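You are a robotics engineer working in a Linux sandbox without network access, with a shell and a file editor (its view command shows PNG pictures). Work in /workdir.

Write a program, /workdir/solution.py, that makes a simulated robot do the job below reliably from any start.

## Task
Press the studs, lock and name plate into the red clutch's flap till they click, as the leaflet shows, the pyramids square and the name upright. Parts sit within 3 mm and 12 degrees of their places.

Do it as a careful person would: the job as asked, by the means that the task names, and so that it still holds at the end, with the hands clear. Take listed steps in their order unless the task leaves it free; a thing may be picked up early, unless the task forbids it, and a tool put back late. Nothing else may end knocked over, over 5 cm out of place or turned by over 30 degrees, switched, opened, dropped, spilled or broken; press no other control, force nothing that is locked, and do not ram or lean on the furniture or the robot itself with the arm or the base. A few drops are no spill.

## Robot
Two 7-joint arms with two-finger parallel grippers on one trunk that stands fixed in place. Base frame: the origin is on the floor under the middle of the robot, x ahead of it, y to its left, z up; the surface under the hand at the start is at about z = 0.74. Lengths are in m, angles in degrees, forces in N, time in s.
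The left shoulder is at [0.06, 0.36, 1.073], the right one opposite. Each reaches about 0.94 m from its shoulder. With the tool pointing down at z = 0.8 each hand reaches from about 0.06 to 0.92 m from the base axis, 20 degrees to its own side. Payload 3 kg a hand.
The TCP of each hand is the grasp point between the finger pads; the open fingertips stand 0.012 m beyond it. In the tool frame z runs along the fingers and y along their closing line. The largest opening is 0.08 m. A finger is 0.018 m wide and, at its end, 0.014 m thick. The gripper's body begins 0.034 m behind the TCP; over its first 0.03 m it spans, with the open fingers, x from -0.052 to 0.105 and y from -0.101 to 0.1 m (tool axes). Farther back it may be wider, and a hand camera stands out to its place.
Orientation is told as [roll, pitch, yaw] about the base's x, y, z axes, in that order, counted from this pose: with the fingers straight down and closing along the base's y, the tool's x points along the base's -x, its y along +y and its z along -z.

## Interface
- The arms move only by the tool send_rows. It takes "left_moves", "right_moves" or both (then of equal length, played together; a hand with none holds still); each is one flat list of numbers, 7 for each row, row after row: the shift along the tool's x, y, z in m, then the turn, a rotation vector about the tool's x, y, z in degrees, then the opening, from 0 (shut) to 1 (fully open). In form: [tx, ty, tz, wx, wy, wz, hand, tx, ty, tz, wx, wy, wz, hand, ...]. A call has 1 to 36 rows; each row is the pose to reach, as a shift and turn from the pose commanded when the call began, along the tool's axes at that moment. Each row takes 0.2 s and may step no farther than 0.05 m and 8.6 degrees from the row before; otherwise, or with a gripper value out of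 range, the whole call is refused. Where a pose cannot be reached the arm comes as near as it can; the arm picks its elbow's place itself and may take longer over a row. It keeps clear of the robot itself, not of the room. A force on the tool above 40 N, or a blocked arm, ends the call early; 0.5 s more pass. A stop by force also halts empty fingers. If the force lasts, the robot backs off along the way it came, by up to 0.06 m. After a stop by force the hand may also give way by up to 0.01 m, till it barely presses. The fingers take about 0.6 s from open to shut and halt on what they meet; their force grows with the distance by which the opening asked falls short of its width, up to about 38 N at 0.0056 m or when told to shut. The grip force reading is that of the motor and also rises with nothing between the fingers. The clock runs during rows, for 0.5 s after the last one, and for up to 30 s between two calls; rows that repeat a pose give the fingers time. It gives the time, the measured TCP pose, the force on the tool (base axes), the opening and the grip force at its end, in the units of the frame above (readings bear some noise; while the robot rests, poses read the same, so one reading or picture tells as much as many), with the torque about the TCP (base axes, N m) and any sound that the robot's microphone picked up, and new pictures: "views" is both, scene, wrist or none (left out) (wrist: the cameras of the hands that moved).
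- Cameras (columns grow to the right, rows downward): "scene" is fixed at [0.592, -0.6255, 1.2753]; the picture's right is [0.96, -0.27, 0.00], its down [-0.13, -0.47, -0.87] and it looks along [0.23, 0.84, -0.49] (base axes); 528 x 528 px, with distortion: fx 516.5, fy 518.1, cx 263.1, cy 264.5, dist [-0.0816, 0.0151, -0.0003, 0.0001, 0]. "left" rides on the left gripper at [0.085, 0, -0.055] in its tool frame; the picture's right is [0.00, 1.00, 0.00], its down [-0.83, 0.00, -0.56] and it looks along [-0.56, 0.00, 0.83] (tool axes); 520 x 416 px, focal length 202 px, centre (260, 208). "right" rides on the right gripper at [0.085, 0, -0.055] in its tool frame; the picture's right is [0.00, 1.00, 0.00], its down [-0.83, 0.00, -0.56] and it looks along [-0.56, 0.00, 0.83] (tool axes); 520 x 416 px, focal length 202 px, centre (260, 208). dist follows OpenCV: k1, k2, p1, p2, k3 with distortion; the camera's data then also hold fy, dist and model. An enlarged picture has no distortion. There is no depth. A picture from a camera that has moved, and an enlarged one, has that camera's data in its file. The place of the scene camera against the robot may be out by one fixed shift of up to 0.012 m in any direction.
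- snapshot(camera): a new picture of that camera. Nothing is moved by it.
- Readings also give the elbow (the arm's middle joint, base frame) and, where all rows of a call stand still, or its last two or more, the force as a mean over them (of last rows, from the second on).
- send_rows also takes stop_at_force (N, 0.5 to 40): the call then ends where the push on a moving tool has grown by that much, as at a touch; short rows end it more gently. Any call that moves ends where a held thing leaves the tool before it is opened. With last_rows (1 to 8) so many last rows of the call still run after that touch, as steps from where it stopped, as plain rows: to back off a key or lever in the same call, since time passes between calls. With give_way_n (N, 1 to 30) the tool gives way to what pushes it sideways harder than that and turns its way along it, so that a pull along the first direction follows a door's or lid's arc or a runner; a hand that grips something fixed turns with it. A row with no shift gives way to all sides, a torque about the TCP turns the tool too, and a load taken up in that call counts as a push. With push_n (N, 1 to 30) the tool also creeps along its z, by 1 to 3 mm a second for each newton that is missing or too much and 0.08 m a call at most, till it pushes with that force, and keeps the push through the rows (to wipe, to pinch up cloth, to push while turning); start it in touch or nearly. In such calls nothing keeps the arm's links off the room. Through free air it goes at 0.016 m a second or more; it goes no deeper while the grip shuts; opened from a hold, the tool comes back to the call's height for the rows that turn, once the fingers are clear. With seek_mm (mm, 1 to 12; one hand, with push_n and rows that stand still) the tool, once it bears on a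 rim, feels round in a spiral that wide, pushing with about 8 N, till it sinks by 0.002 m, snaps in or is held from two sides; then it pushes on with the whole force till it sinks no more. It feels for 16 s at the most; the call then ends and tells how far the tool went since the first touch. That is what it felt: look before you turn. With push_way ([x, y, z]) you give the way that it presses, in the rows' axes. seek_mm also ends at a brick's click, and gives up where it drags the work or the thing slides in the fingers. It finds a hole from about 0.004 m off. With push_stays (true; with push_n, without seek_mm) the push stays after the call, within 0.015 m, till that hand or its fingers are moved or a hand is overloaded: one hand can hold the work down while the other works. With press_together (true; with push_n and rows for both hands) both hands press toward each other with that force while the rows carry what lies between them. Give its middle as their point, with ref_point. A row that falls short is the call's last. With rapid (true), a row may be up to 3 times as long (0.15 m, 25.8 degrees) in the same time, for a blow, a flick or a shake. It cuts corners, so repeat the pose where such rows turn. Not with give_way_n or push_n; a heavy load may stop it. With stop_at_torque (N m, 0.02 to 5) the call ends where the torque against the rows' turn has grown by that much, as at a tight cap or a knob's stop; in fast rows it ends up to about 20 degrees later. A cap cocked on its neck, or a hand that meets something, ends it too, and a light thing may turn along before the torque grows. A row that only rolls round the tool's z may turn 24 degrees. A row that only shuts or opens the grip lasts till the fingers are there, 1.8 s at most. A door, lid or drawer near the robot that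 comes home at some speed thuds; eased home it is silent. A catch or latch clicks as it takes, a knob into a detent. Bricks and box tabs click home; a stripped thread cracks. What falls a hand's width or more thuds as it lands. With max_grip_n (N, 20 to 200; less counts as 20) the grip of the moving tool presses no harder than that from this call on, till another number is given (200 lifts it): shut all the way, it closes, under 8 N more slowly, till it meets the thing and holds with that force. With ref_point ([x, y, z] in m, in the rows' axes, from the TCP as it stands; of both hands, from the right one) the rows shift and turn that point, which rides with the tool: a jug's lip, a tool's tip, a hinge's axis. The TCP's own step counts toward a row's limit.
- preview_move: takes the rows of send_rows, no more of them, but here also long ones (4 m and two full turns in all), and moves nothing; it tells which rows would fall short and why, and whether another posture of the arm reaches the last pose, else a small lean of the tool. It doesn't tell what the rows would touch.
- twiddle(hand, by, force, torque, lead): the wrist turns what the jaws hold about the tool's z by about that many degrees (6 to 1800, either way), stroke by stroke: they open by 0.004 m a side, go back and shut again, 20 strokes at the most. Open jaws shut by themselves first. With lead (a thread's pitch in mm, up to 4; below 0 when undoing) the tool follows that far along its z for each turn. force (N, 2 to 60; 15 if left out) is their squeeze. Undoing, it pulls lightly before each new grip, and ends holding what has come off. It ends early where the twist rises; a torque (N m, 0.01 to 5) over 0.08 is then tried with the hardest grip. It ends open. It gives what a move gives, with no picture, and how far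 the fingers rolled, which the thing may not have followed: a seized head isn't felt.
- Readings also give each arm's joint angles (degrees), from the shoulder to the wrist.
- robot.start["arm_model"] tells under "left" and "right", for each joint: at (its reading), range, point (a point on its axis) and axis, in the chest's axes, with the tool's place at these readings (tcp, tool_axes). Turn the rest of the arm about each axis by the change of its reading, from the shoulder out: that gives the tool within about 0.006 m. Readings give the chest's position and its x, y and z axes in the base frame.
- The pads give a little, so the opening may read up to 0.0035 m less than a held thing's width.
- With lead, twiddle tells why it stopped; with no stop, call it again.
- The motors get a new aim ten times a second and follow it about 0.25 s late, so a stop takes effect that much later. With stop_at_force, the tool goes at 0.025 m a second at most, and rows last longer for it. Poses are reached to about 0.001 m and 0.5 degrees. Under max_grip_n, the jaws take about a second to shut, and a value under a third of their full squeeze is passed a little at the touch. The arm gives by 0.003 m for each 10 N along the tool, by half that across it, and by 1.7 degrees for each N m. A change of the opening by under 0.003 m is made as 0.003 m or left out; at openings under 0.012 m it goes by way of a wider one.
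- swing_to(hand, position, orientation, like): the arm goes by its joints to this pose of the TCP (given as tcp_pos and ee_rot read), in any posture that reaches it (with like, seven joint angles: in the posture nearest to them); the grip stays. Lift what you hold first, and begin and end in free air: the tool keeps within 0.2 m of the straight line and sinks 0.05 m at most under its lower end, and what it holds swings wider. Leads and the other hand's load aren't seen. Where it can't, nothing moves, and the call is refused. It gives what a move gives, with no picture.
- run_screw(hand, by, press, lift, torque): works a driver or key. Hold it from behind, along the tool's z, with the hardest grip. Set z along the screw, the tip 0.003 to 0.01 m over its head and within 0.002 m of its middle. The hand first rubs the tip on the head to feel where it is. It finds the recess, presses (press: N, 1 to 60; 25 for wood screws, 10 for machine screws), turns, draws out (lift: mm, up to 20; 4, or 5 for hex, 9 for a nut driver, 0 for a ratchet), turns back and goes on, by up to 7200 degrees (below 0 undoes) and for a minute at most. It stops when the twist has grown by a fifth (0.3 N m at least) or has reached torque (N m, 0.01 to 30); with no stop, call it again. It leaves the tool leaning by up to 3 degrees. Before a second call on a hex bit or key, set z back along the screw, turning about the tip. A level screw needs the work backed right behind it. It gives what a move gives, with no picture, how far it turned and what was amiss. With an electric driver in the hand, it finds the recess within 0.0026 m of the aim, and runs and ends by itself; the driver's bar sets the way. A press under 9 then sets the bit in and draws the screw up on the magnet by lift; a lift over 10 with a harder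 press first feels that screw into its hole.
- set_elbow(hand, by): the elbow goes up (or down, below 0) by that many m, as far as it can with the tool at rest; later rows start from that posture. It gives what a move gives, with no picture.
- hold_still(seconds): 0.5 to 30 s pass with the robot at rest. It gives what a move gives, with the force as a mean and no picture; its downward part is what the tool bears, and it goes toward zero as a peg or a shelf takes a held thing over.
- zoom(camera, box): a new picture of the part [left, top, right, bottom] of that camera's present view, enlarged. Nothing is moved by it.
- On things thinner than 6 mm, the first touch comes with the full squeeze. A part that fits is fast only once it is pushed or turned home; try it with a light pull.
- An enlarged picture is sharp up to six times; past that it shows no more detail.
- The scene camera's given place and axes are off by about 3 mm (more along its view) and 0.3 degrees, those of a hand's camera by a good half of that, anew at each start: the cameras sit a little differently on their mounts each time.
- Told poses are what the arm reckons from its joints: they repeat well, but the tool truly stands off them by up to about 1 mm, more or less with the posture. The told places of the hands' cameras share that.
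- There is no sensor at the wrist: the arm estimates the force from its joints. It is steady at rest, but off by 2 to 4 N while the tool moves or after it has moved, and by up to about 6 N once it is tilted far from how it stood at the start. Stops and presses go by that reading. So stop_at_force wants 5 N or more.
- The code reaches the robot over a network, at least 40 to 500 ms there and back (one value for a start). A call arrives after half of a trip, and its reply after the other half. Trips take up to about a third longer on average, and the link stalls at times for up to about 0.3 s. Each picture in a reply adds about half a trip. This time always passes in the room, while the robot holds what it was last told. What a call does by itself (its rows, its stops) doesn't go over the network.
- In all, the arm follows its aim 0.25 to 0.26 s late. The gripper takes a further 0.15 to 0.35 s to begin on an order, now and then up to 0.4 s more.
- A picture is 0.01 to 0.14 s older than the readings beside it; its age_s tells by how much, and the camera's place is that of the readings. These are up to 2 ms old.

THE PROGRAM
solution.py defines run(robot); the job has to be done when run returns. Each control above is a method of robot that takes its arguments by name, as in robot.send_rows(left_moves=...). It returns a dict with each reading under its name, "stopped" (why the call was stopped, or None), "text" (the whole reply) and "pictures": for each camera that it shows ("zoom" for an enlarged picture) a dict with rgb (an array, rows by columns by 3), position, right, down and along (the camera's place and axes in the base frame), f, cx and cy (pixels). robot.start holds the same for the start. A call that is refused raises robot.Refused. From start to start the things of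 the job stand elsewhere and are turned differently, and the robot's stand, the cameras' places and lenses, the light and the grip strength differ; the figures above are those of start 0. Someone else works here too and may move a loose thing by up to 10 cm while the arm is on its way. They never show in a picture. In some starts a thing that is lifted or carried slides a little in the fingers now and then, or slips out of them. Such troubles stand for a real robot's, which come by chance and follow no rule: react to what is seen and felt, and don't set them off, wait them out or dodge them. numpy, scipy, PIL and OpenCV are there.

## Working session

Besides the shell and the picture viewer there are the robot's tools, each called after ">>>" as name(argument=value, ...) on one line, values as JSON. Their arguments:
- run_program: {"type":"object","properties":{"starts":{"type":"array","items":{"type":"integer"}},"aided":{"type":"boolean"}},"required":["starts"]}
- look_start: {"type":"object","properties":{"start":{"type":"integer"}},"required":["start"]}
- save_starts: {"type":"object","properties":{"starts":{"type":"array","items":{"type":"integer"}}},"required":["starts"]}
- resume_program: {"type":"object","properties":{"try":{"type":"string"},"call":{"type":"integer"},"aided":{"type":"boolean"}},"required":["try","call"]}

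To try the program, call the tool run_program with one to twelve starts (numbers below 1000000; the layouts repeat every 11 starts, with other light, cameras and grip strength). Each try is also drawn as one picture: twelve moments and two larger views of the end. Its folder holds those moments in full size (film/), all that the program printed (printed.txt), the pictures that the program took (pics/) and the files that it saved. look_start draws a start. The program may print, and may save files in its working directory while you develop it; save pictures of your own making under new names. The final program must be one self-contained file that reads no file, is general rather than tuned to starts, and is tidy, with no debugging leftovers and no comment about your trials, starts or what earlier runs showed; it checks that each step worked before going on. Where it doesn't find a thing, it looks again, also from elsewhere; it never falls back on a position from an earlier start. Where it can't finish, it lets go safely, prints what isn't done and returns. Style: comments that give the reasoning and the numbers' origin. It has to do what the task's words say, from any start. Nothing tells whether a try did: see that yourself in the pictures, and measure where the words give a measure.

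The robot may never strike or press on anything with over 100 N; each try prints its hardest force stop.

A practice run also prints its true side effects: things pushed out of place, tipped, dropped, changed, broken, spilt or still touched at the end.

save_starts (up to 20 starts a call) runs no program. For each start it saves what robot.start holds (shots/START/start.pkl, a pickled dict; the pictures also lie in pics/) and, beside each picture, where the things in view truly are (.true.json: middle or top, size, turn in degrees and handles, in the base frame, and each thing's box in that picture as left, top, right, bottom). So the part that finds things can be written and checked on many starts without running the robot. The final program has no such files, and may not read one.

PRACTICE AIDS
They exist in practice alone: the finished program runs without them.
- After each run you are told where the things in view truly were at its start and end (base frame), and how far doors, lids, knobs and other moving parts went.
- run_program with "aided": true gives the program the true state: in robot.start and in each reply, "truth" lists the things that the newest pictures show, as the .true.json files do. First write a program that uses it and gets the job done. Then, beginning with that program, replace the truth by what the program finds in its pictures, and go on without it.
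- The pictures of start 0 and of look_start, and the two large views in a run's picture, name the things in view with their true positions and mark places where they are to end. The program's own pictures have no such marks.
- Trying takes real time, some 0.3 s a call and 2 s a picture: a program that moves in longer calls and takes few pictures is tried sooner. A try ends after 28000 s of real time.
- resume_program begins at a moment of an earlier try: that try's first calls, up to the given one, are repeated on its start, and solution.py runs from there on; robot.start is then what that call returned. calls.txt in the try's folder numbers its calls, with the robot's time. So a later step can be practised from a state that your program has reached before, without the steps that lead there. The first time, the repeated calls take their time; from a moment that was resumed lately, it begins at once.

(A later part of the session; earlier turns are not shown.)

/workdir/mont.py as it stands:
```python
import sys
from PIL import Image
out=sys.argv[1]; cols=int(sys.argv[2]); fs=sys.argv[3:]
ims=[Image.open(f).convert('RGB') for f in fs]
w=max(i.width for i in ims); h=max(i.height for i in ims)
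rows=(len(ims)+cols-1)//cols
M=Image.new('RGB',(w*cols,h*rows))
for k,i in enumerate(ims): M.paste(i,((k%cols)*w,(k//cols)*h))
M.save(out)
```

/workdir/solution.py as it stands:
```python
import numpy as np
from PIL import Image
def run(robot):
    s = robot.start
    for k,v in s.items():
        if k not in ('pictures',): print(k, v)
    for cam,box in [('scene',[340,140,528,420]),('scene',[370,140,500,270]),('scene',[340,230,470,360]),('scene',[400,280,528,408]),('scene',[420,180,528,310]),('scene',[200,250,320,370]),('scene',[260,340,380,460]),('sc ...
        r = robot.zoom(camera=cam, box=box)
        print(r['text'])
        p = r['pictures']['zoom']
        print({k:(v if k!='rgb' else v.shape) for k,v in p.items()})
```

View /workdir/v/a.png

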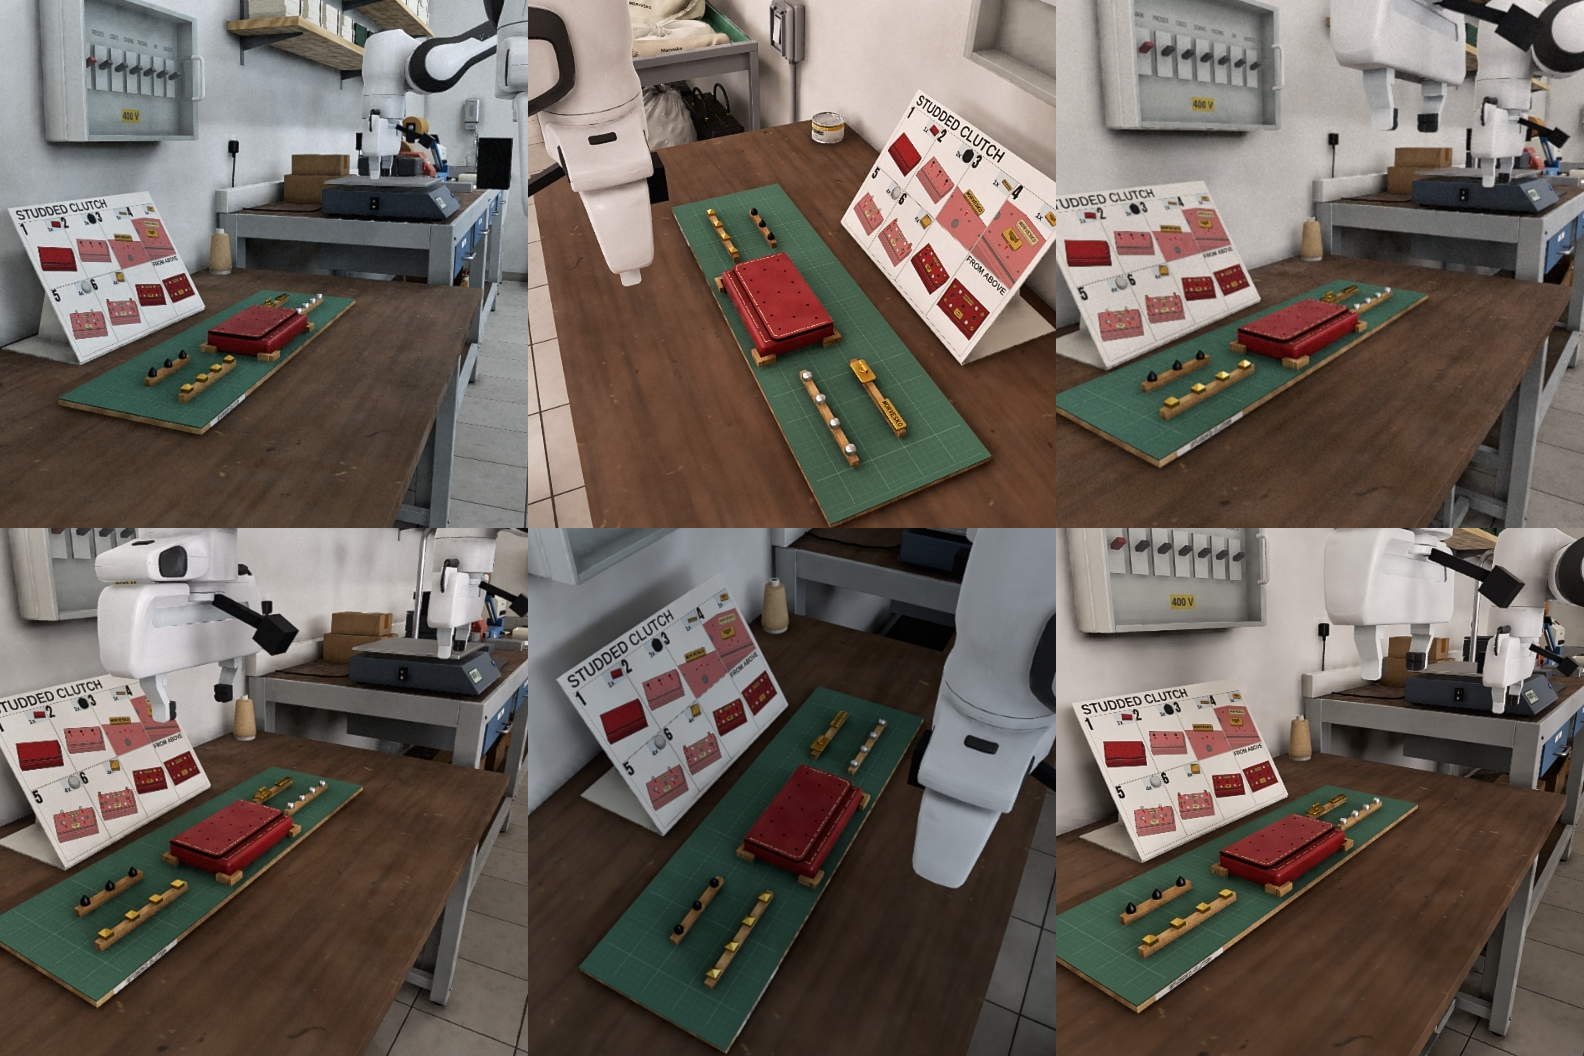

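View /workdir/v/b.png

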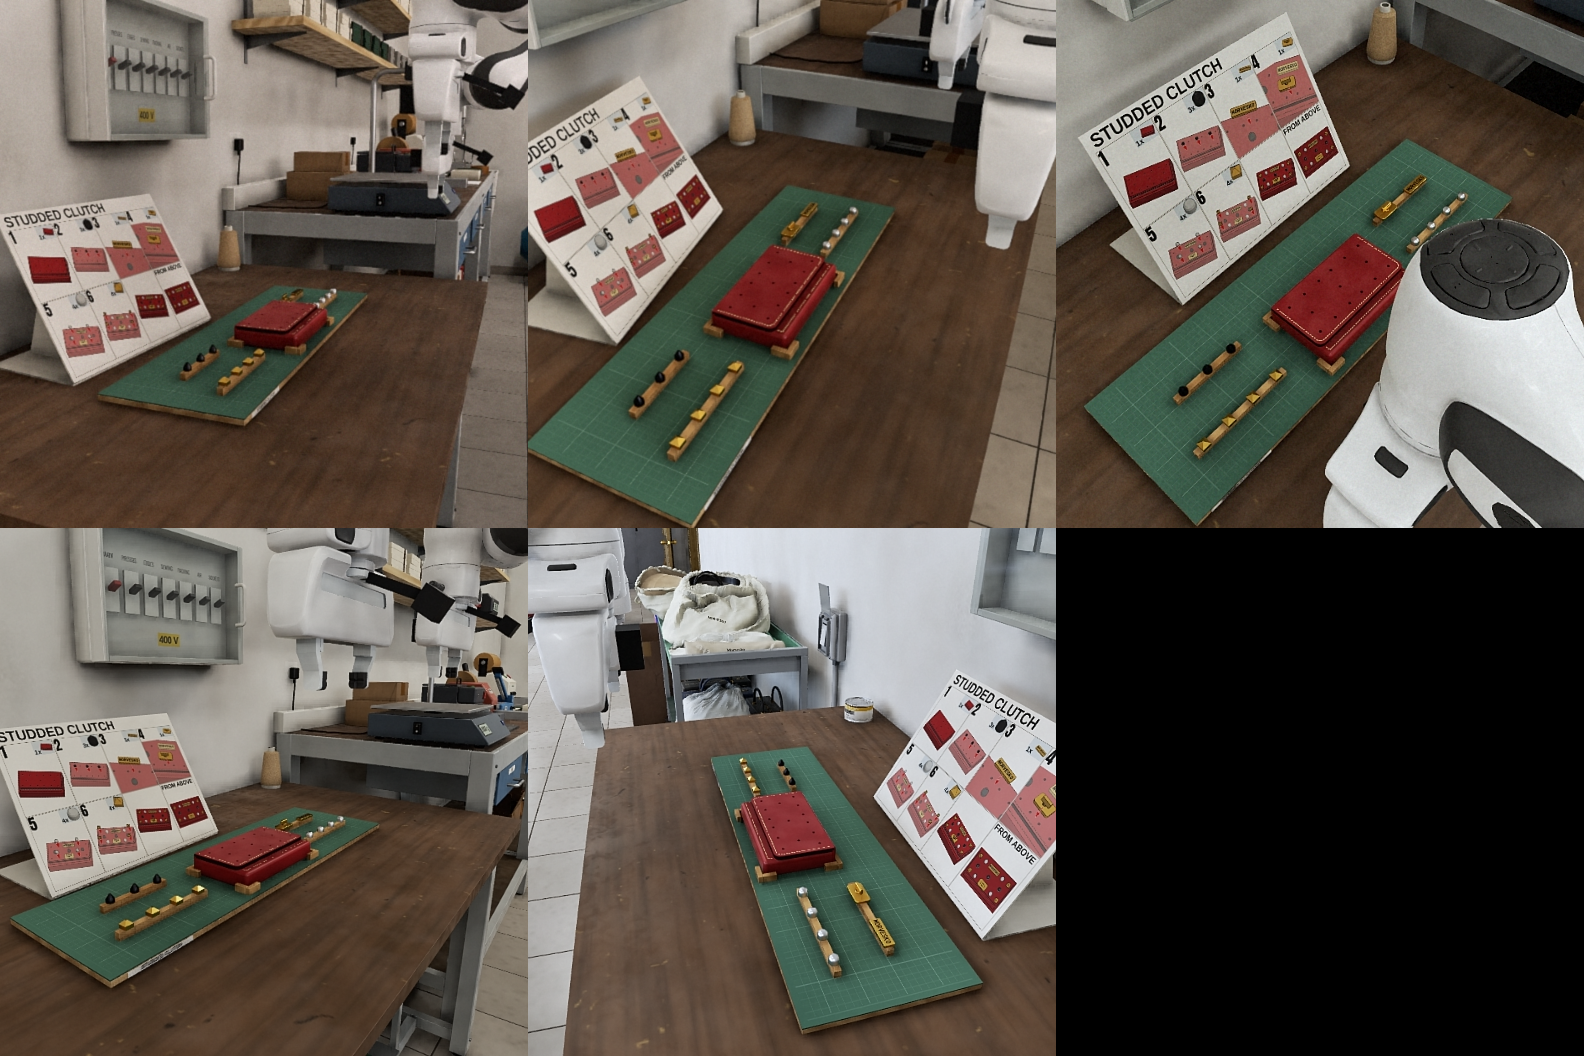

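>>> look_start(start=9)

```text
time: 0.0
left_tcp_pos: [0.5037, 0.2697, 1.0502]
left_ee_rot: [0.0, 0.0, 0.1]
left_contact_force: [0.0, 0.0, 0.0]
left_torque: [0.0, 0.0, 0.0]
left_opening: 0.08
left_grasp_force: 0.1
left_joint angles: [5.6, -14.9, 5.7, 138.2, 1.8, 56.6, 10.2]
left_elbow: [0.0569, 0.3521, 1.3988]
right_tcp_pos: [0.5101, -0.2183, 1.0165]
right_ee_rot: [0.0, 0.0, 0.0]
right_contact_force: [0.0, 0.0, 0.0]
right_torque: [0.0, 0.0, 0.0]
right_opening: 0.08
right_grasp_force: 0.0
right_joint angles: [12.4, -9.0, 5.0, 137.5, 1.0, 51.5, 16.7]
right_elbow: [0.0889, -0.3459, 1.3979]
chest position: [-0.0, 0.0001, 1.073]
chest axes: [[1.0, 0.0, 0.0], [0.0, 1.0, 0.0], [0.0, 0.0, 1.0]]
pictures: runs/003_start9/pics/000_scene.png, runs/003_start9/pics/000_right.png, runs/003_start9/pics/000_left.png
```

View /workdir/runs/002_start0/film.png

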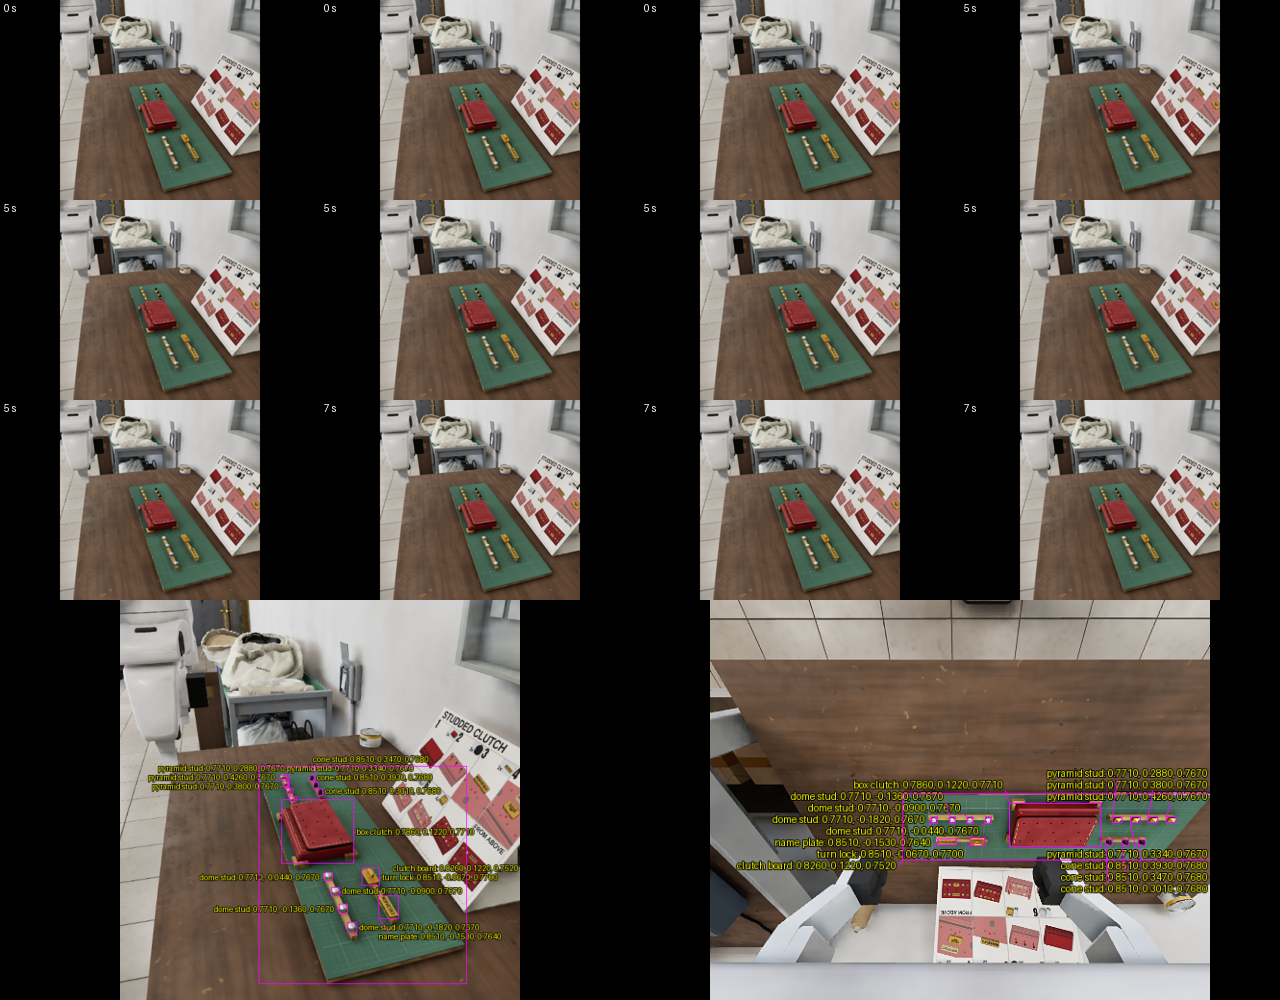

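```bash
cd /workdir; cat > base.py <<'EOF'
import numpy as np, cv2, pickle
from scipy.spatial.transform import Rotation as Rot
R0 = np.diag([-1.0, 1.0, -1.0])
def rot_of(rpy): return Rot.from_euler('xyz', rpy, degrees=True).as_matrix() @ R0
def rpy_of(R): return Rot.from_matrix(R @ R0).as_euler('xyz', degrees=True)
def lean(heading, tilt):
    h, t = np.radians([heading, tilt])
    f = np.array([np.cos(h), np.sin(h), 0]); up = np.array([0, 0, 1.0])
    z = f*np.sin(t) - up*np.cos(t); x = f*np.cos(t) + up*np.sin(t)
    return np.column_stack([x, np.cross(z, x), z])
class Arm:
    def __init__(s, w, name): s.w, s.name, s.open = w, name, 1.0
    @property
    def p(s): return np.array(s.w.last[s.name+'_tcp_pos'])
    @property
    def R(s): return rot_of(s.w.last[s.name+'_ee_rot'])
    @property
    def force(s): return np.array(s.w.last[s.name+'_contact_force'])
    def send(s, rows, **kw):
        return s.w.note(s.w.robot.send_rows(**{s.name+'_moves': [float(v) for r in rows for v in r]}, **kw))
    def go(s, p=None, R=None, opening=None, step=0.03, hold=1, **kw):
        p0, Ra = s.p, s.R
        p = p0 if p is None else np.array(p, float); R = Ra if R is None else R
        if opening is not None: s.open = opening
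        d = Ra.T @ (p-p0); w = Rot.from_matrix(Ra.T @ R).as_rotvec(degrees=True)
        n = int(max(1, np.ceil(np.linalg.norm(d)/step), np.ceil(np.linalg.norm(w)/8.0)))
        rows = [[*(d*k/n), *(w*k/n), s.open] for k in range(1, n+1)]
        rows += [rows[-1]]*hold
        return s.send(rows, **kw)
    def flip(s):
        sg = 1 if s.name == 'left' else -1
        return s.send([[0,0,0,0,0,sg*22.5*k,s.open] for k in range(1,9)])
class World:
    def __init__(s, robot):
        s.robot = robot; s.last = dict(robot.start); s.left = Arm(s,'left'); s.right = Arm(s,'right'); s.pics=[]
    def note(s, r):
        s.last.update(r); s.reply = r; return r
    def zoom(s, cam, box): return s.robot.zoom(camera=cam, box=[float(b) for b in box])['pictures']['zoom']
    def snap(s, cam): return s.robot.snapshot(camera=cam)['pictures'][cam]
def project(c, P):
    d = np.asarray(P, float) - c['position']
    z = d @ c['along']
    return np.stack([c['cx'] + c['f']*(d @ c['right'])/z, c['cy'] + c['f']*(d @ c['down'])/z], -1)
EOF
cat > exp1.py <<'EOF'
def run(robot):
    w = World(robot); L, Rt = w.left, w.right
    def brief(a): print(a.name, w.last['time'], a.p, w.last[a.name+'_ee_rot'], w.last[a.name+'_joint angles'], a.force, w.reply['stopped'])
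    r = L.flip(); print(r['text']); brief(L)
    Rt.flip(); brief(Rt)
    Rt.go([0.62,-0.2,0.92], lean(0,30)); brief(Rt)
    L.go([0.74,0.122,0.86], lean(0,30)); brief(L); L.go([0.74,0.122,0.86], lean(0,30)); brief(L)
    c = w.snap('left')
    w.zoom('left',[120,96,400,320])
    L.go([0.76,0.34,0.81], lean(0,30)); brief(L)
    w.snap('left')
    L.go(opening=0.2, hold=4); 
    w.zoom('left',[190,240,330,352])
    Rt.go([0.77,-0.11,0.81], lean(0,30)); brief(Rt)
    w.snap('right')
    Rt.go(opening=0.2, hold=4); 
    s = robot.start['pictures']['scene']
    for a in (L,Rt):
        u,v = project(s, a.p); w.zoom('scene',[u-44,v-44,u+44,v+44])
    w.snap('scene')
    for tilt in (0,15,30,40):
        Ra = Rt.R
        d = Ra.T@(np.array([0.95,-0.11,0.81])-Rt.p); wv = Rot.from_matrix(Ra.T@lean(0,tilt)).as_rotvec(degrees=True)
        r = robot.preview_move(right_moves=[*map(float,d),*map(float,wv),0.2]); print(tilt, r['text'])
EOF
cat base.py exp1.py > solution.py
python3 - <<'EOF'
import sys; sys.path.insert(0,'/workdir')
from base import *
def wrist_dist(S,p,R):
    z=R[:,2]; q=p-0.207*z; v=q-S; u=v-(v@z)*z; u/=np.linalg.norm(u)
    return np.linalg.norm(q-0.088*u-S)
S=np.array([0.06,-0.36,1.073])
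for z in (0.778,0.805,0.83):
  for t in (0,10,15,20,25,30,35,40,45):
    ds=[d for d in np.arange(0.7,1.0,0.001) if wrist_dist(S,S*[1,1,0]+[d,0,z],lean(0,t))<0.719]
    print(z,t,round(ds[-1],3),end=' | ')
  print()
EOF
```

```text
0.778 0 0.801 | 0.778 10 0.833 | 0.778 15 0.847 | 0.778 20 0.86 | 0.778 25 0.871 | 0.778 30 0.88 | 0.778 35 0.887 | 0.778 40 0.893 | 0.778 45 0.895 | 
0.805 0 0.804 | 0.805 10 0.837 | 0.805 15 0.851 | 0.805 20 0.864 | 0.805 25 0.876 | 0.805 30 0.886 | 0.805 35 0.894 | 0.805 40 0.9 | 0.805 45 0.903 | 
0.83 0 0.806 | 0.83 10 0.839 | 0.83 15 0.854 | 0.83 20 0.868 | 0.83 25 0.88 | 0.83 30 0.89 | 0.83 35 0.899 | 0.83 40 0.905 | 0.83 45 0.909 | 
```

>>> run_program(starts=[0], aided=true)

```text
start 0: the program ran to its end; ended at 31 s after 21 calls; force stops 0; side effects: none; picture: runs/004_start0/film.png
truly, at the start (base frame, m): pyramid stud middle [0.771, 0.426, 0.767], turned -90.0 degrees; pyramid stud middle [0.771, 0.38, 0.767], turned -90.0 degrees; pyramid stud middle [0.771, 0.334, 0.767], turned -90.0 degrees; pyramid stud middle [0.771, 0.288, 0.767], turned -90.0 degrees; dome stud middle [0.771, -0.044, 0.767], turned -90.0 degrees; dome stud middle [0.771, -0.09, 0.767], turned -90.0 degrees; dome stud middle [0.771, -0.136, 0.767], turned -90.0 degrees; dome stud middle [0.771, -0.182, 0.767], turned -90.0 degrees; cone stud middle [0.851, 0.393, 0.768], turned -90.0 degrees; cone stud middle [0.851, 0.347, 0.768], turned -90.0 degrees; cone stud middle [0.851, 0.301, 0.768], turned -90.0 degrees; turn lock middle [0.851, -0.067, 0.77], turned -90.0 degrees; name plate middle [0.851, -0.153, 0.764], turned -90.0 degrees; box clutch middle [0.786, 0.122, 0.771], turned -90.0 degrees; clutch board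 middle [0.826, 0.122, 0.752], turned -90.0 degrees
truly, at the end (base frame, m): pyramid stud middle [0.771, 0.426, 0.767], turned -90.0 degrees; pyramid stud middle [0.771, 0.38, 0.767], turned -90.0 degrees; pyramid stud middle [0.771, 0.334, 0.767], turned -90.0 degrees; pyramid stud middle [0.771, 0.288, 0.767], turned -90.0 degrees; dome stud middle [0.771, -0.044, 0.767], turned -90.0 degrees; dome stud middle [0.771, -0.09, 0.767], turned -90.0 degrees; dome stud middle [0.771, -0.136, 0.767], turned -90.0 degrees; dome stud middle [0.771, -0.182, 0.767], turned -90.0 degrees; cone stud middle [0.851, 0.393, 0.768], turned -90.0 degrees; cone stud middle [0.851, 0.347, 0.768], turned -90.0 degrees; cone stud middle [0.851, 0.301, 0.768], turned -90.0 degrees; turn lock middle [0.851, -0.067, 0.77], turned -90.0 degrees; name plate middle [0.851, -0.153, 0.764], turned -90.0 degrees; box clutch middle [0.786, 0.122, 0.771], turned -90.0 degrees; clutch board middle [0.826, 0.122, 0.752], turned -90.0 degrees; studded clutch leaflet middle [1.098, 0.022, 0.873], turned -92.0 degrees
time: 2.4
left_tcp_pos: [0.5289, 0.3119, 1.0173]
left_ee_rot: [-0.1, 0.1, 179.5]
left_contact_force: [0.2, 0.5, 0.4]
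left_torque: [-0.11, 0.11, 0.16]
left_opening: 0.0799
left_grasp_force: 0.0
left_joint angles: [14.8, -9.3, -8.8, 137.7, -2.0, 51.4, -173.1]
left_elbow: [0.0909, 0.3649, 1.3979]
right_tcp_pos: [0.5343, -0.1149, 1.0979]
right_ee_rot: [0.0, 0.0, 0.0]
right_contact_force: [0.0, 0.0, 0.0]
right_torque: [0.0, 0.0, 0.0]
right_opening: 0.0799
right_grasp_force: 0.0
right_joint angles: [22.7, -3.4, 4.5, 118.6, 0.3, 64.9, 27.1]
right_elbow: [0.1161, -0.3299, 1.3932]
left joints allow a turn about the tool's z of: [40.0, -290.0]
chest position: [-0.0001, -0.0, 1.0729]
chest axes: [[1.0, 0.0, 0.0], [0.0, 1.0, 0.0], [0.0, 0.0, 1.0]]
left 2.4 [0.5289 0.3119 1.0173] [-0.1, 0.1, 179.5] [14.8, -9.3, -8.8, 137.7, -2.0, 51.4, -173.1] [0.2 0.5 0.4] None
right 5.2 [ 0.5339 -0.1144  1.0976] [-0.2, -0.1, -179.7] [25.8, -3.4, 1.5, 118.6, 0.3, 64.8, -153.1] [ 0.5 -0.5 -0.5] None
right 7.9 [ 0.6202 -0.2018  0.9206] [0.3, 29.8, 179.8] [26.2, 13.9, -15.2, 134.8, -47.4, 3.9, -120.8] [ 0.3  0.4 -0.3] None
left 11.4 [0.7391 0.1212 0.8601] [0.2, 29.8, 180.0] [31.4, 38.8, -13.9, 106.9, -16.9, 7.6, -141.2] [-0.6  0.6  0.8] None
left 12.8 [0.7402 0.1228 0.86  ] [-0.4, 30.0, 179.6] [31.9, 39.0, -14.5, 106.7, -17.2, 7.7, -141.0] [-0.6  0.8  0.7] None
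left 17.2 [0.7593 0.3394 0.8088] [0.1, 29.9, -179.7] [-0.4, 42.6, -0.9, 110.0, -21.5, -2.7, -158.9] [-0.4 -0.6 -0.1] None
right 23.8 [ 0.77   -0.1101  0.8104] [-0.2, 30.3, 179.9] [21.9, 48.8, -5.2, 94.6, -35.2, 9.8, -127.2] [ 0.9  0.4 -0.6] None
0 right hand would fall short: row 1 (row 1: the arm is stretched; short by 0.083 m and 14.0 degrees; no clear posture reaches the last pose from here)
15 right hand would fall short: row 1 (row 1: the arm is stretched; short by 0.064 m and 6.0 degrees; no clear posture reaches the last pose from here)
30 right hand would fall short: row 1 (row 1: the arm is stretched; short by 0.042 m and 0.0 degrees; no clear posture reaches the last pose from here)
40 right hand would fall short: row 1 (row 1: the arm is stretched; short by 0.03 m and 2.0 degrees; no clear posture reaches the last pose from here)
```

```bash
cd /workdir; ls runs/004_start0/pics/*.png; P=runs/004_start0/pics; python3 mont.py v/a.png 3 $(ls $P/*.png | grep -v 000_)
```

```text
runs/004_start0/pics/000_left.png
runs/004_start0/pics/000_right.png
runs/004_start0/pics/000_scene.png
runs/004_start0/pics/008_left.png
runs/004_start0/pics/009_zoom.png
runs/004_start0/pics/012_left.png
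runs/004_start0/pics/014_zoom.png
runs/004_start0/pics/017_right.png
runs/004_start0/pics/019_zoom.png
runs/004_start0/pics/020_zoom.png
runs/004_start0/pics/021_scene.png
```

View /workdir/v/a.png

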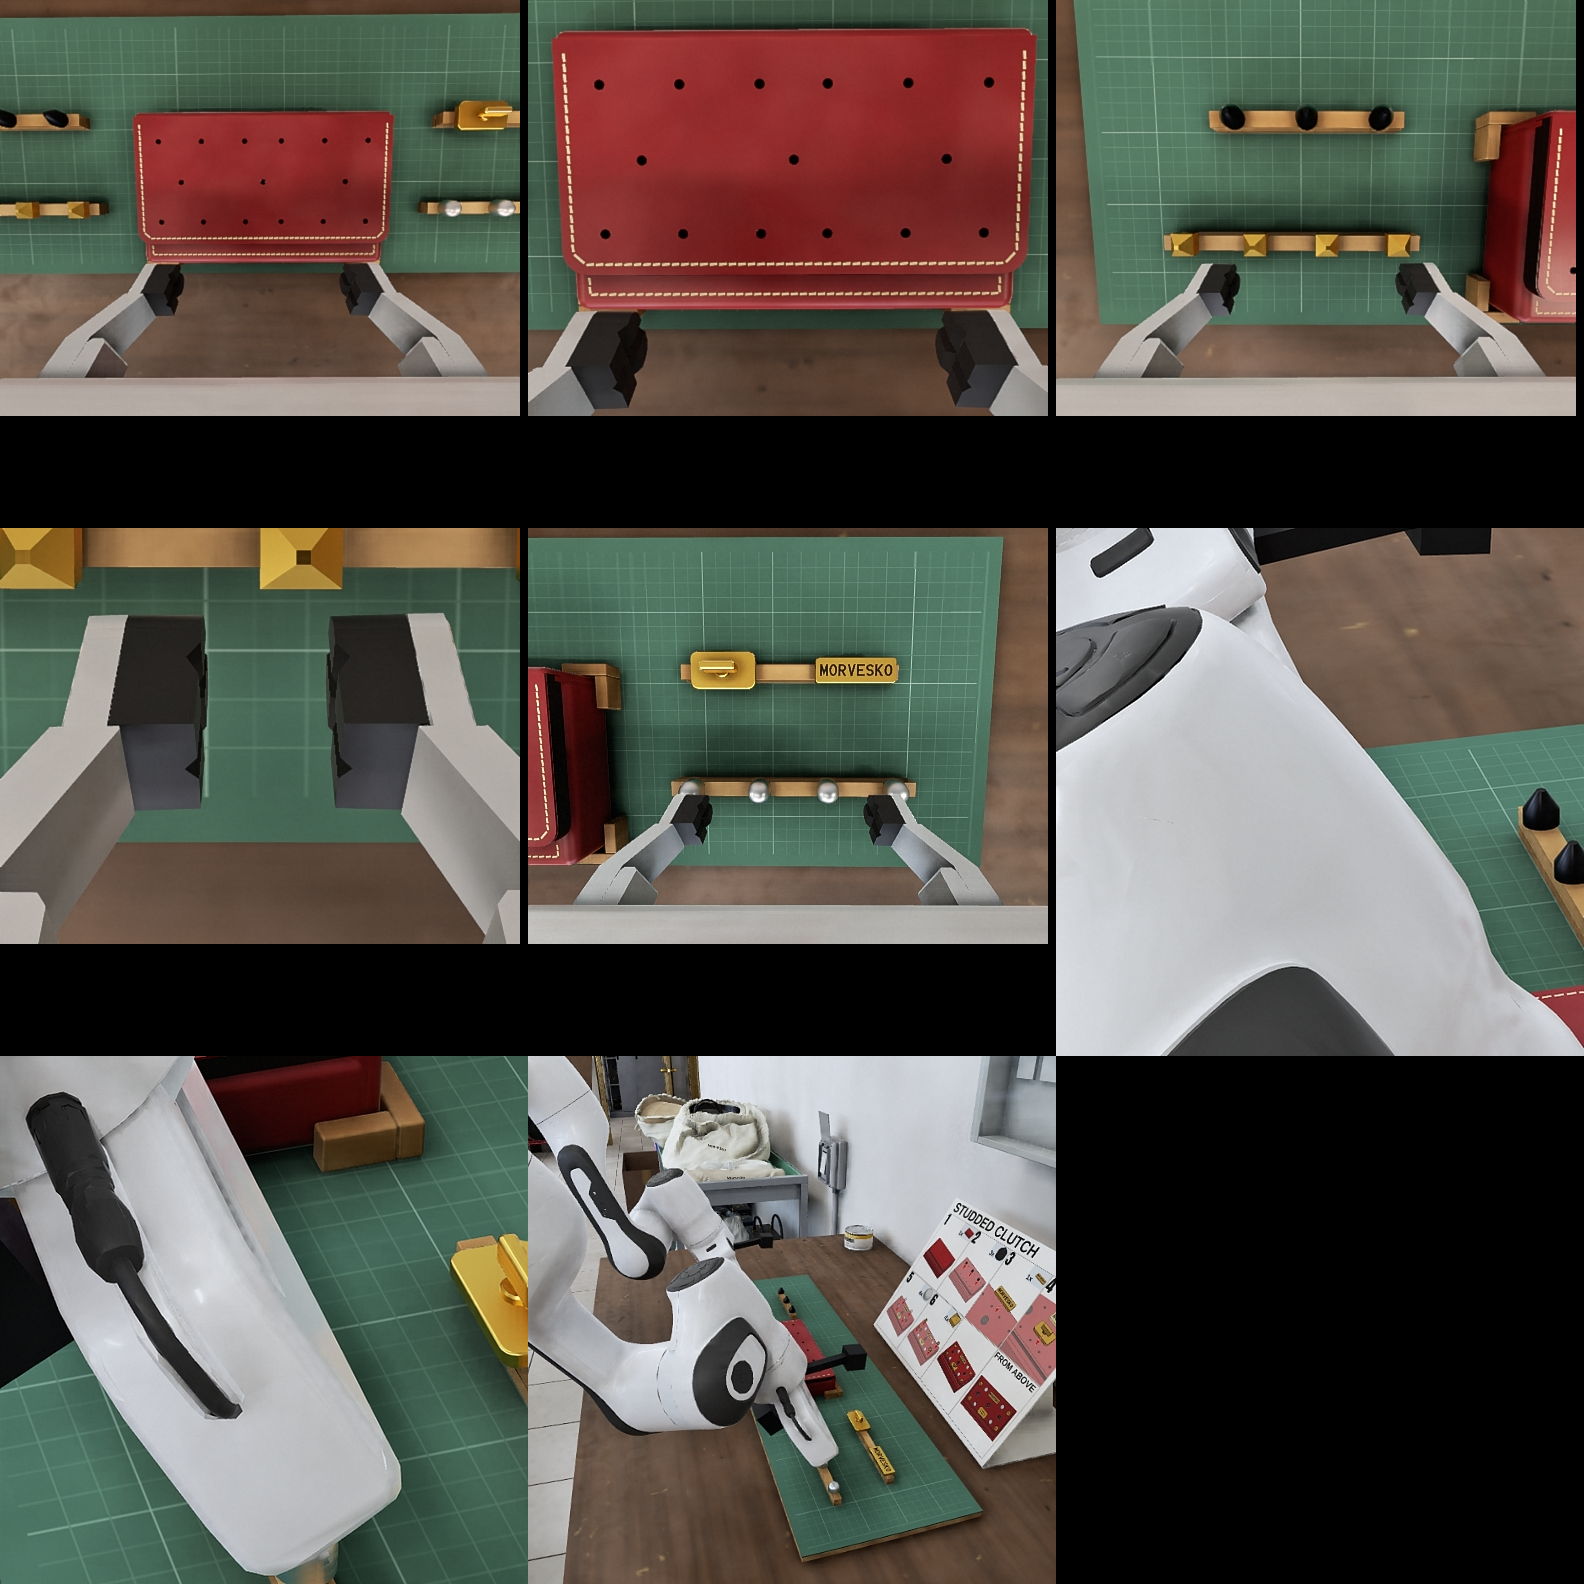

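```bash
cd /workdir; cat > tools.py <<'EOF'
import json, numpy as np, cv2
from PIL import Image
def load(path):
    c=json.load(open(path.replace('.png','.json')))
    c={k:(np.array(v) if isinstance(v,list) else v) for k,v in c.items()}
    c['rgb']=np.array(Image.open(path).convert('RGB')); return c
def onplane(c,uv,z):
    uv=np.asarray(uv,float)
    d=c['along']+((uv[...,:1]-c['cx'])*c['right']+(uv[...,1:]-c['cy'])*c['down'])/c['f']
    return c['position']+d*((z-c['position'][2])/d[...,2:])
EOF
python3 - <<'EOF'
from tools import *
c=load('runs/004_start0/pics/009_zoom.png'); print({k:v for k,v in c.items() if k!='rgb'})
r=c['rgb'][...,0].astype(float)
n,lab,st,ce=cv2.connectedComponentsWithStats((r<80).astype(np.uint8))
P=[]
for i in range(1,n):
    if 50<st[i,4]<120 and 70<ce[i,1]<250 and 60<ce[i,0]<480:
        p=onplane(c,ce[i]+0.5,0.790); P.append(p); print(np.round((p-[0.786,0.122,0])*1000,2), np.round(2*np.sqrt(st[i,4]/np.pi)*(c['position'][2]-0.79)/c['f']*1000,2))
print(np.mean(P,0))
EOF
cat > exp2.py <<'EOF'
def run(robot):
    w = World(robot); L, Rt = w.left, w.right
    def brief(a,t=''): print(t, w.last['time'], np.round(a.p*1000,1), w.last[a.name+'_ee_rot'], w.last[a.name+'_joint angles'], a.force, w.reply['stopped'])
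    L.flip()
    L.go([0.74,0.122,0.86], lean(0,25), hold=0); brief(L)
    for k in range(3): w.note(robot.hold_still(seconds=0.5)); brief(L,'still')
    for k in range(2): L.send([[0,0,0,0,0,0,1]]); brief(L,'zero')
    def step(d, n=1):
        dd = L.R.T@np.array(d)*1e-3
        L.send([[*(dd*(k+1)/n),0,0,0,1] for k in range(n)]); brief(L,str(d))
    for d in [[0,.3,0]]*4+[[0,-.3,0]]*4+[[.3,0,0]]*4+[[-.3,0,0]]*4+[[0,0,-5]]*3+[[0,0,5]]*3: step(d)
    for d in [[0,40,0],[0,-40,0],[40,0,0],[-40,0,0],[0,0,-20],[0,0,20]]: 
        step(d,2); w.note(robot.hold_still(seconds=1)); brief(L,'  still')
EOF
cat base.py exp2.py > solution.py
```

```text
{'position': array([0.786 , 0.1218, 0.9508]), 'right': array([-0.0011, -1.    , -0.0054]), 'down': array([-9.973e-01,  8.000e-04,  7.340e-02]), 'along': array([-0.0734,  0.0055, -0.9973]), 'f': 375.4, 'cx': 260.0, 'cy': 208.0, 'age_s': 0.037}
[ 40.76 -83.4  790.  ] 4.43
[ 40.3   46.31 790.  ] 4.27
[ 40.35  12.57 790.  ] 4.35
[ 40.46 -16.08 790.  ] 4.38
[ 40.58 -49.73 790.  ] 4.35
[ 40.12  80.03 790.  ] 4.21
[  8.45  63.01 790.  ] 4.24
[  8.74  -1.87 790.  ] 4.35
[  8.99 -66.68 790.  ] 4.46
[-23.21  79.8  790.  ] 4.16
[-23.07  45.99 790.  ] 4.38
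[-22.99  12.34 790.  ] 4.35
[-22.74 -16.27 790.  ] 4.35
[-22.67 -49.98 790.  ] 4.43
[-22.59 -83.64 790.  ] 4.4
[0.79476516 0.12016102 0.79      ]
```

>>> run_program(starts=[0])

```text
start 0: the program ran to its end; ended at 60 s after 41 calls; force stops 0; side effects: none; picture: runs/005_start0/film.png
truly, at the start (base frame, m): pyramid stud middle [0.771, 0.426, 0.767], turned -90.0 degrees; pyramid stud middle [0.771, 0.38, 0.767], turned -90.0 degrees; pyramid stud middle [0.771, 0.334, 0.767], turned -90.0 degrees; pyramid stud middle [0.771, 0.288, 0.767], turned -90.0 degrees; dome stud middle [0.771, -0.044, 0.767], turned -90.0 degrees; dome stud middle [0.771, -0.09, 0.767], turned -90.0 degrees; dome stud middle [0.771, -0.136, 0.767], turned -90.0 degrees; dome stud middle [0.771, -0.182, 0.767], turned -90.0 degrees; cone stud middle [0.851, 0.393, 0.768], turned -90.0 degrees; cone stud middle [0.851, 0.347, 0.768], turned -90.0 degrees; cone stud middle [0.851, 0.301, 0.768], turned -90.0 degrees; turn lock middle [0.851, -0.067, 0.77], turned -90.0 degrees; name plate middle [0.851, -0.153, 0.764], turned -90.0 degrees; box clutch middle [0.786, 0.122, 0.771], turned -90.0 degrees; clutch board middle [0.826, 0.122, 0.752], turned -90.0 degrees
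truly, at the end (base frame, m): pyramid stud middle [0.771, 0.426, 0.767], turned -90.0 degrees; pyramid stud middle [0.771, 0.38, 0.767], turned -90.0 degrees; pyramid stud middle [0.771, 0.334, 0.767], turned -90.0 degrees; pyramid stud middle [0.771, 0.288, 0.767], turned -90.0 degrees; dome stud middle [0.771, -0.044, 0.767], turned -90.0 degrees; dome stud middle [0.771, -0.09, 0.767], turned -90.0 degrees; dome stud middle [0.771, -0.136, 0.767], turned -90.0 degrees; dome stud middle [0.771, -0.182, 0.767], turned -90.0 degrees; cone stud middle [0.851, 0.393, 0.768], turned -90.0 degrees; cone stud middle [0.851, 0.347, 0.768], turned -90.0 degrees; cone stud middle [0.851, 0.301, 0.768], turned -90.0 degrees; turn lock middle [0.851, -0.067, 0.77], turned -90.0 degrees; name plate middle [0.851, -0.153, 0.764], turned -90.0 degrees; box clutch middle [0.786, 0.122, 0.771], turned -90.0 degrees; clutch board middle [0.826, 0.122, 0.752], turned -90.0 degrees; studded clutch leaflet middle [1.098, 0.022, 0.873], turned -92.0 degrees
0.6  0.2] None
[-0.3, 0, 0] 30.8 [741.6 124.8 859.3] [0.3, 24.8, -179.2] [27.3, 38.6, -9.1, 104.1, -12.4, 14.8, -146.5] [-0.4 -0.7  0.2] None
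[-0.3, 0, 0] 31.9 [741.5 124.4 859.5] [0.3, 24.8, -179.1] [28.8, 38.8, -10.5, 104.2, -9.9, 14.6, -148.2] [-0.4  0.1  0.3] None
[0, 0, -5] 33.1 [740.7 124.5 854.7] [0.3, 24.8, -179.2] [28.8, 39.2, -10.5, 104.3, -10.1, 14.1, -148.0] [-1.   0.1  0.4] None
[0, 0, -5] 34.3 [740.7 124.4 849.6] [0.3, 24.8, -179.2] [28.8, 39.8, -10.5, 104.1, -10.2, 13.7, -147.8] [-0.8 -0.6  0.7] None
[0, 0, -5] 35.5 [741.  124.2 845. ] [0.3, 24.8, -179.2] [28.8, 40.4, -10.5, 103.9, -10.3, 13.3, -147.6] [-0.9 -0.7  1. ] None
[0, 0, 5] 36.7 [740.5 124.6 848.9] [0.3, 24.8, -179.2] [28.7, 39.8, -10.5, 104.1, -10.3, 13.7, -147.7] [-1.6  0.2 -0.4] None
[0, 0, 5] 38.0 [740.9 124.6 855. ] [0.3, 24.8, -179.2] [28.6, 39.2, -10.4, 104.2, -10.4, 14.1, -147.7] [-0.9  0.1 -0.4] None
[0, 0, 5] 39.2 [740.8 124.4 859.6] [0.3, 24.8, -179.2] [28.6, 38.6, -10.3, 104.4, -10.5, 14.6, -147.8] [ 0.8 -1.2 -0.5] None
[0, 40, 0] 40.8 [741.1 164.3 859.9] [0.3, 24.8, -179.2] [23.9, 36.8, -8.7, 107.6, -10.9, 12.4, -151.0] [ 0.6 -0.9 -1.3] None
  still 42.7 [741.2 164.  859.9] [0.3, 24.8, -179.2] [24.0, 36.8, -8.7, 107.6, -10.9, 12.5, -151.0] [ 0.5 -1.1 -1.2] None
[0, -40, 0] 44.1 [740.7 124.7 859.4] [0.2, 24.7, -179.1] [27.9, 38.6, -9.7, 104.2, -11.8, 14.8, -146.7] [0.  0.2 0.3] None
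  still 46.1 [740.7 124.2 859.5] [0.3, 24.8, -179.2] [27.8, 38.6, -9.6, 104.3, -11.8, 14.7, -146.9] [-0.4  0.2  0. ] None
[40, 0, 0] 47.6 [780.8 123.9 860.2] [0.2, 24.7, -179.2] [24.3, 43.8, -6.9, 94.1, -10.9, 19.4, -149.4] [-0.9  0.3  1. ] None
  still 49.6 [780.9 124.3 859.3] [0.3, 24.8, -179.2] [24.3, 43.9, -7.0, 94.2, -10.9, 19.2, -149.4] [0.  0.1 1.2] None
[-40, 0, 0] 51.0 [741.4 124.3 859.7] [0.3, 24.9, -179.2] [28.5, 38.7, -10.2, 104.3, -10.8, 14.4, -147.6] [ 1.   1.  -0.3] None
  still 53.0 [741.5 124.2 859.5] [0.3, 24.8, -179.2] [28.4, 38.7, -10.1, 104.2, -10.7, 14.7, -147.7] [1.1 1.2 0.3] None
[0, 0, -20] 54.3 [741.3 124.5 839.7] [0.3, 24.8, -179.2] [28.3, 41.0, -10.1, 103.7, -11.1, 12.9, -146.9] [-0.5 -0.5  1.8] None
  still 56.3 [741.2 124.5 839.8] [0.3, 24.8, -179.2] [28.3, 41.0, -10.1, 103.7, -11.1, 12.9, -147.0] [-0.4 -0.5  1.7] None
[0, 0, 20] 57.6 [741.1 124.4 859.6] [0.3, 24.7, -179.2] [28.0, 38.6, -9.8, 104.3, -11.4, 14.7, -147.2] [ 0.7 -1.4 -0.5] None
  still 59.7 [741.2 124.4 859.8] [0.3, 24.8, -179.2] [28.0, 38.6, -9.8, 104.3, -11.4, 14.7, -147.2] [ 0.3 -1.5 -0.3] None
```

```bash
cd /workdir; head -22 runs/005_start0/printed.txt
```

```text
 5.8 [740.8 123.6 859. ] [0.2, 24.7, -179.2] [27.5, 38.5, -9.2, 104.3, -12.4, 14.8, -146.4] [-0.6  1.   0.1] None
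still 7.3 [740.7 124.  859.1] [0.3, 24.8, -179.2] [27.5, 38.5, -9.3, 104.3, -12.4, 14.7, -146.4] [-0.8  0.6  0.1] None
still 8.8 [740.7 124.  859.1] [0.3, 24.8, -179.2] [27.5, 38.5, -9.3, 104.3, -12.4, 14.7, -146.4] [-0.6  0.6  0. ] None
still 10.4 [740.7 124.  859. ] [0.3, 24.8, -179.2] [27.5, 38.5, -9.3, 104.3, -12.4, 14.7, -146.4] [-0.7  0.7  0.1] None
zero 11.6 [740.7 124.  859.1] [0.3, 24.8, -179.2] [27.5, 38.5, -9.3, 104.3, -12.4, 14.7, -146.4] [-0.7  0.7  0.1] None
zero 12.7 [740.7 124.  859. ] [0.3, 24.8, -179.2] [27.5, 38.5, -9.3, 104.3, -12.4, 14.7, -146.4] [-0.6  0.6  0.1] None
[0, 0.3, 0] 14.0 [740.7 124.  859. ] [0.3, 24.8, -179.2] [27.5, 38.5, -9.3, 104.3, -12.4, 14.7, -146.4] [-0.7  0.6  0.1] None
[0, 0.3, 0] 15.2 [740.9 125.  859.3] [0.3, 24.8, -179.2] [27.4, 38.5, -9.2, 104.3, -12.4, 14.7, -146.5] [-0.5  0.2  0.2] None
[0, 0.3, 0] 16.4 [740.9 125.  859.4] [0.3, 24.8, -179.2] [27.4, 38.5, -9.2, 104.3, -12.4, 14.7, -146.5] [-0.4  0.3  0.2] None
[0, 0.3, 0] 17.6 [740.9 125.  859.4] [0.3, 24.8, -179.2] [27.4, 38.5, -9.2, 104.3, -12.4, 14.7, -146.5] [-0.4  0.3  0.2] None
[0, -0.3, 0] 18.8 [740.9 125.  859.4] [0.3, 24.8, -179.2] [27.4, 38.5, -9.2, 104.3, -12.4, 14.7, -146.5] [-0.4  0.3  0.2] None
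[0, -0.3, 0] 20.1 [740.9 125.  859.4] [0.3, 24.8, -179.2] [27.4, 38.5, -9.2, 104.3, -12.4, 14.7, -146.5] [-0.4  0.3  0.2] None
[0, -0.3, 0] 21.2 [740.9 125.  859.4] [0.3, 24.8, -179.2] [27.4, 38.5, -9.2, 104.3, -12.4, 14.7, -146.5] [-0.4  0.3  0.2] None
[0, -0.3, 0] 22.4 [741.6 123.8 859.3] [0.3, 24.7, -179.2] [27.5, 38.7, -9.2, 104.1, -12.4, 14.8, -146.4] [ 0.  -0.1 -0.5] None
[0.3, 0, 0] 23.6 [741.7 123.9 859.4] [0.3, 24.8, -179.2] [27.5, 38.7, -9.2, 104.1, -12.4, 14.8, -146.4] [-0.1 -0.1 -0.4] None
[0.3, 0, 0] 24.8 [741.7 123.9 859.4] [0.3, 24.8, -179.2] [27.5, 38.7, -9.2, 104.1, -12.4, 14.8, -146.4] [-0.1 -0.2 -0.5] None
[0.3, 0, 0] 26.0 [741.7 123.9 859.4] [0.3, 24.8, -179.2] [27.5, 38.7, -9.2, 104.1, -12.4, 14.8, -146.4] [-0.1 -0.1 -0.5] None
[0.3, 0, 0] 27.2 [742.7 124.5 859.3] [0.3, 24.7, -179.2] [27.3, 38.8, -9.1, 103.8, -12.4, 14.9, -146.6] [-0.7 -0.5  0. ] None
[-0.3, 0, 0] 28.4 [742.7 124.5 859.4] [0.3, 24.8, -179.2] [27.3, 38.8, -9.1, 103.8, -12.4, 14.9, -146.6] [-0.8 -0.5  0.1] None
[-0.3, 0, 0] 29.5 [741.6 124.8 859.4] [0.3, 24.8, -179.2] [27.3, 38.6, -9.1, 104.1, -12.4, 14.8, -146.5] [-0.5 -0.6  0.2] None
[-0.3, 0, 0] 30.8 [741.6 124.8 859.3] [0.3, 24.8, -179.2] [27.3, 38.6, -9.1, 104.1, -12.4, 14.8, -146.5] [-0.4 -0.7  0.2] None
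[-0.3, 0, 0] 31.9 [741.5 124.4 859.5] [0.3, 24.8, -179.1] [28.8, 38.8, -10.5, 104.2, -9.9, 14.6, -148.2] [-0.4  0.1  0.3] None
```

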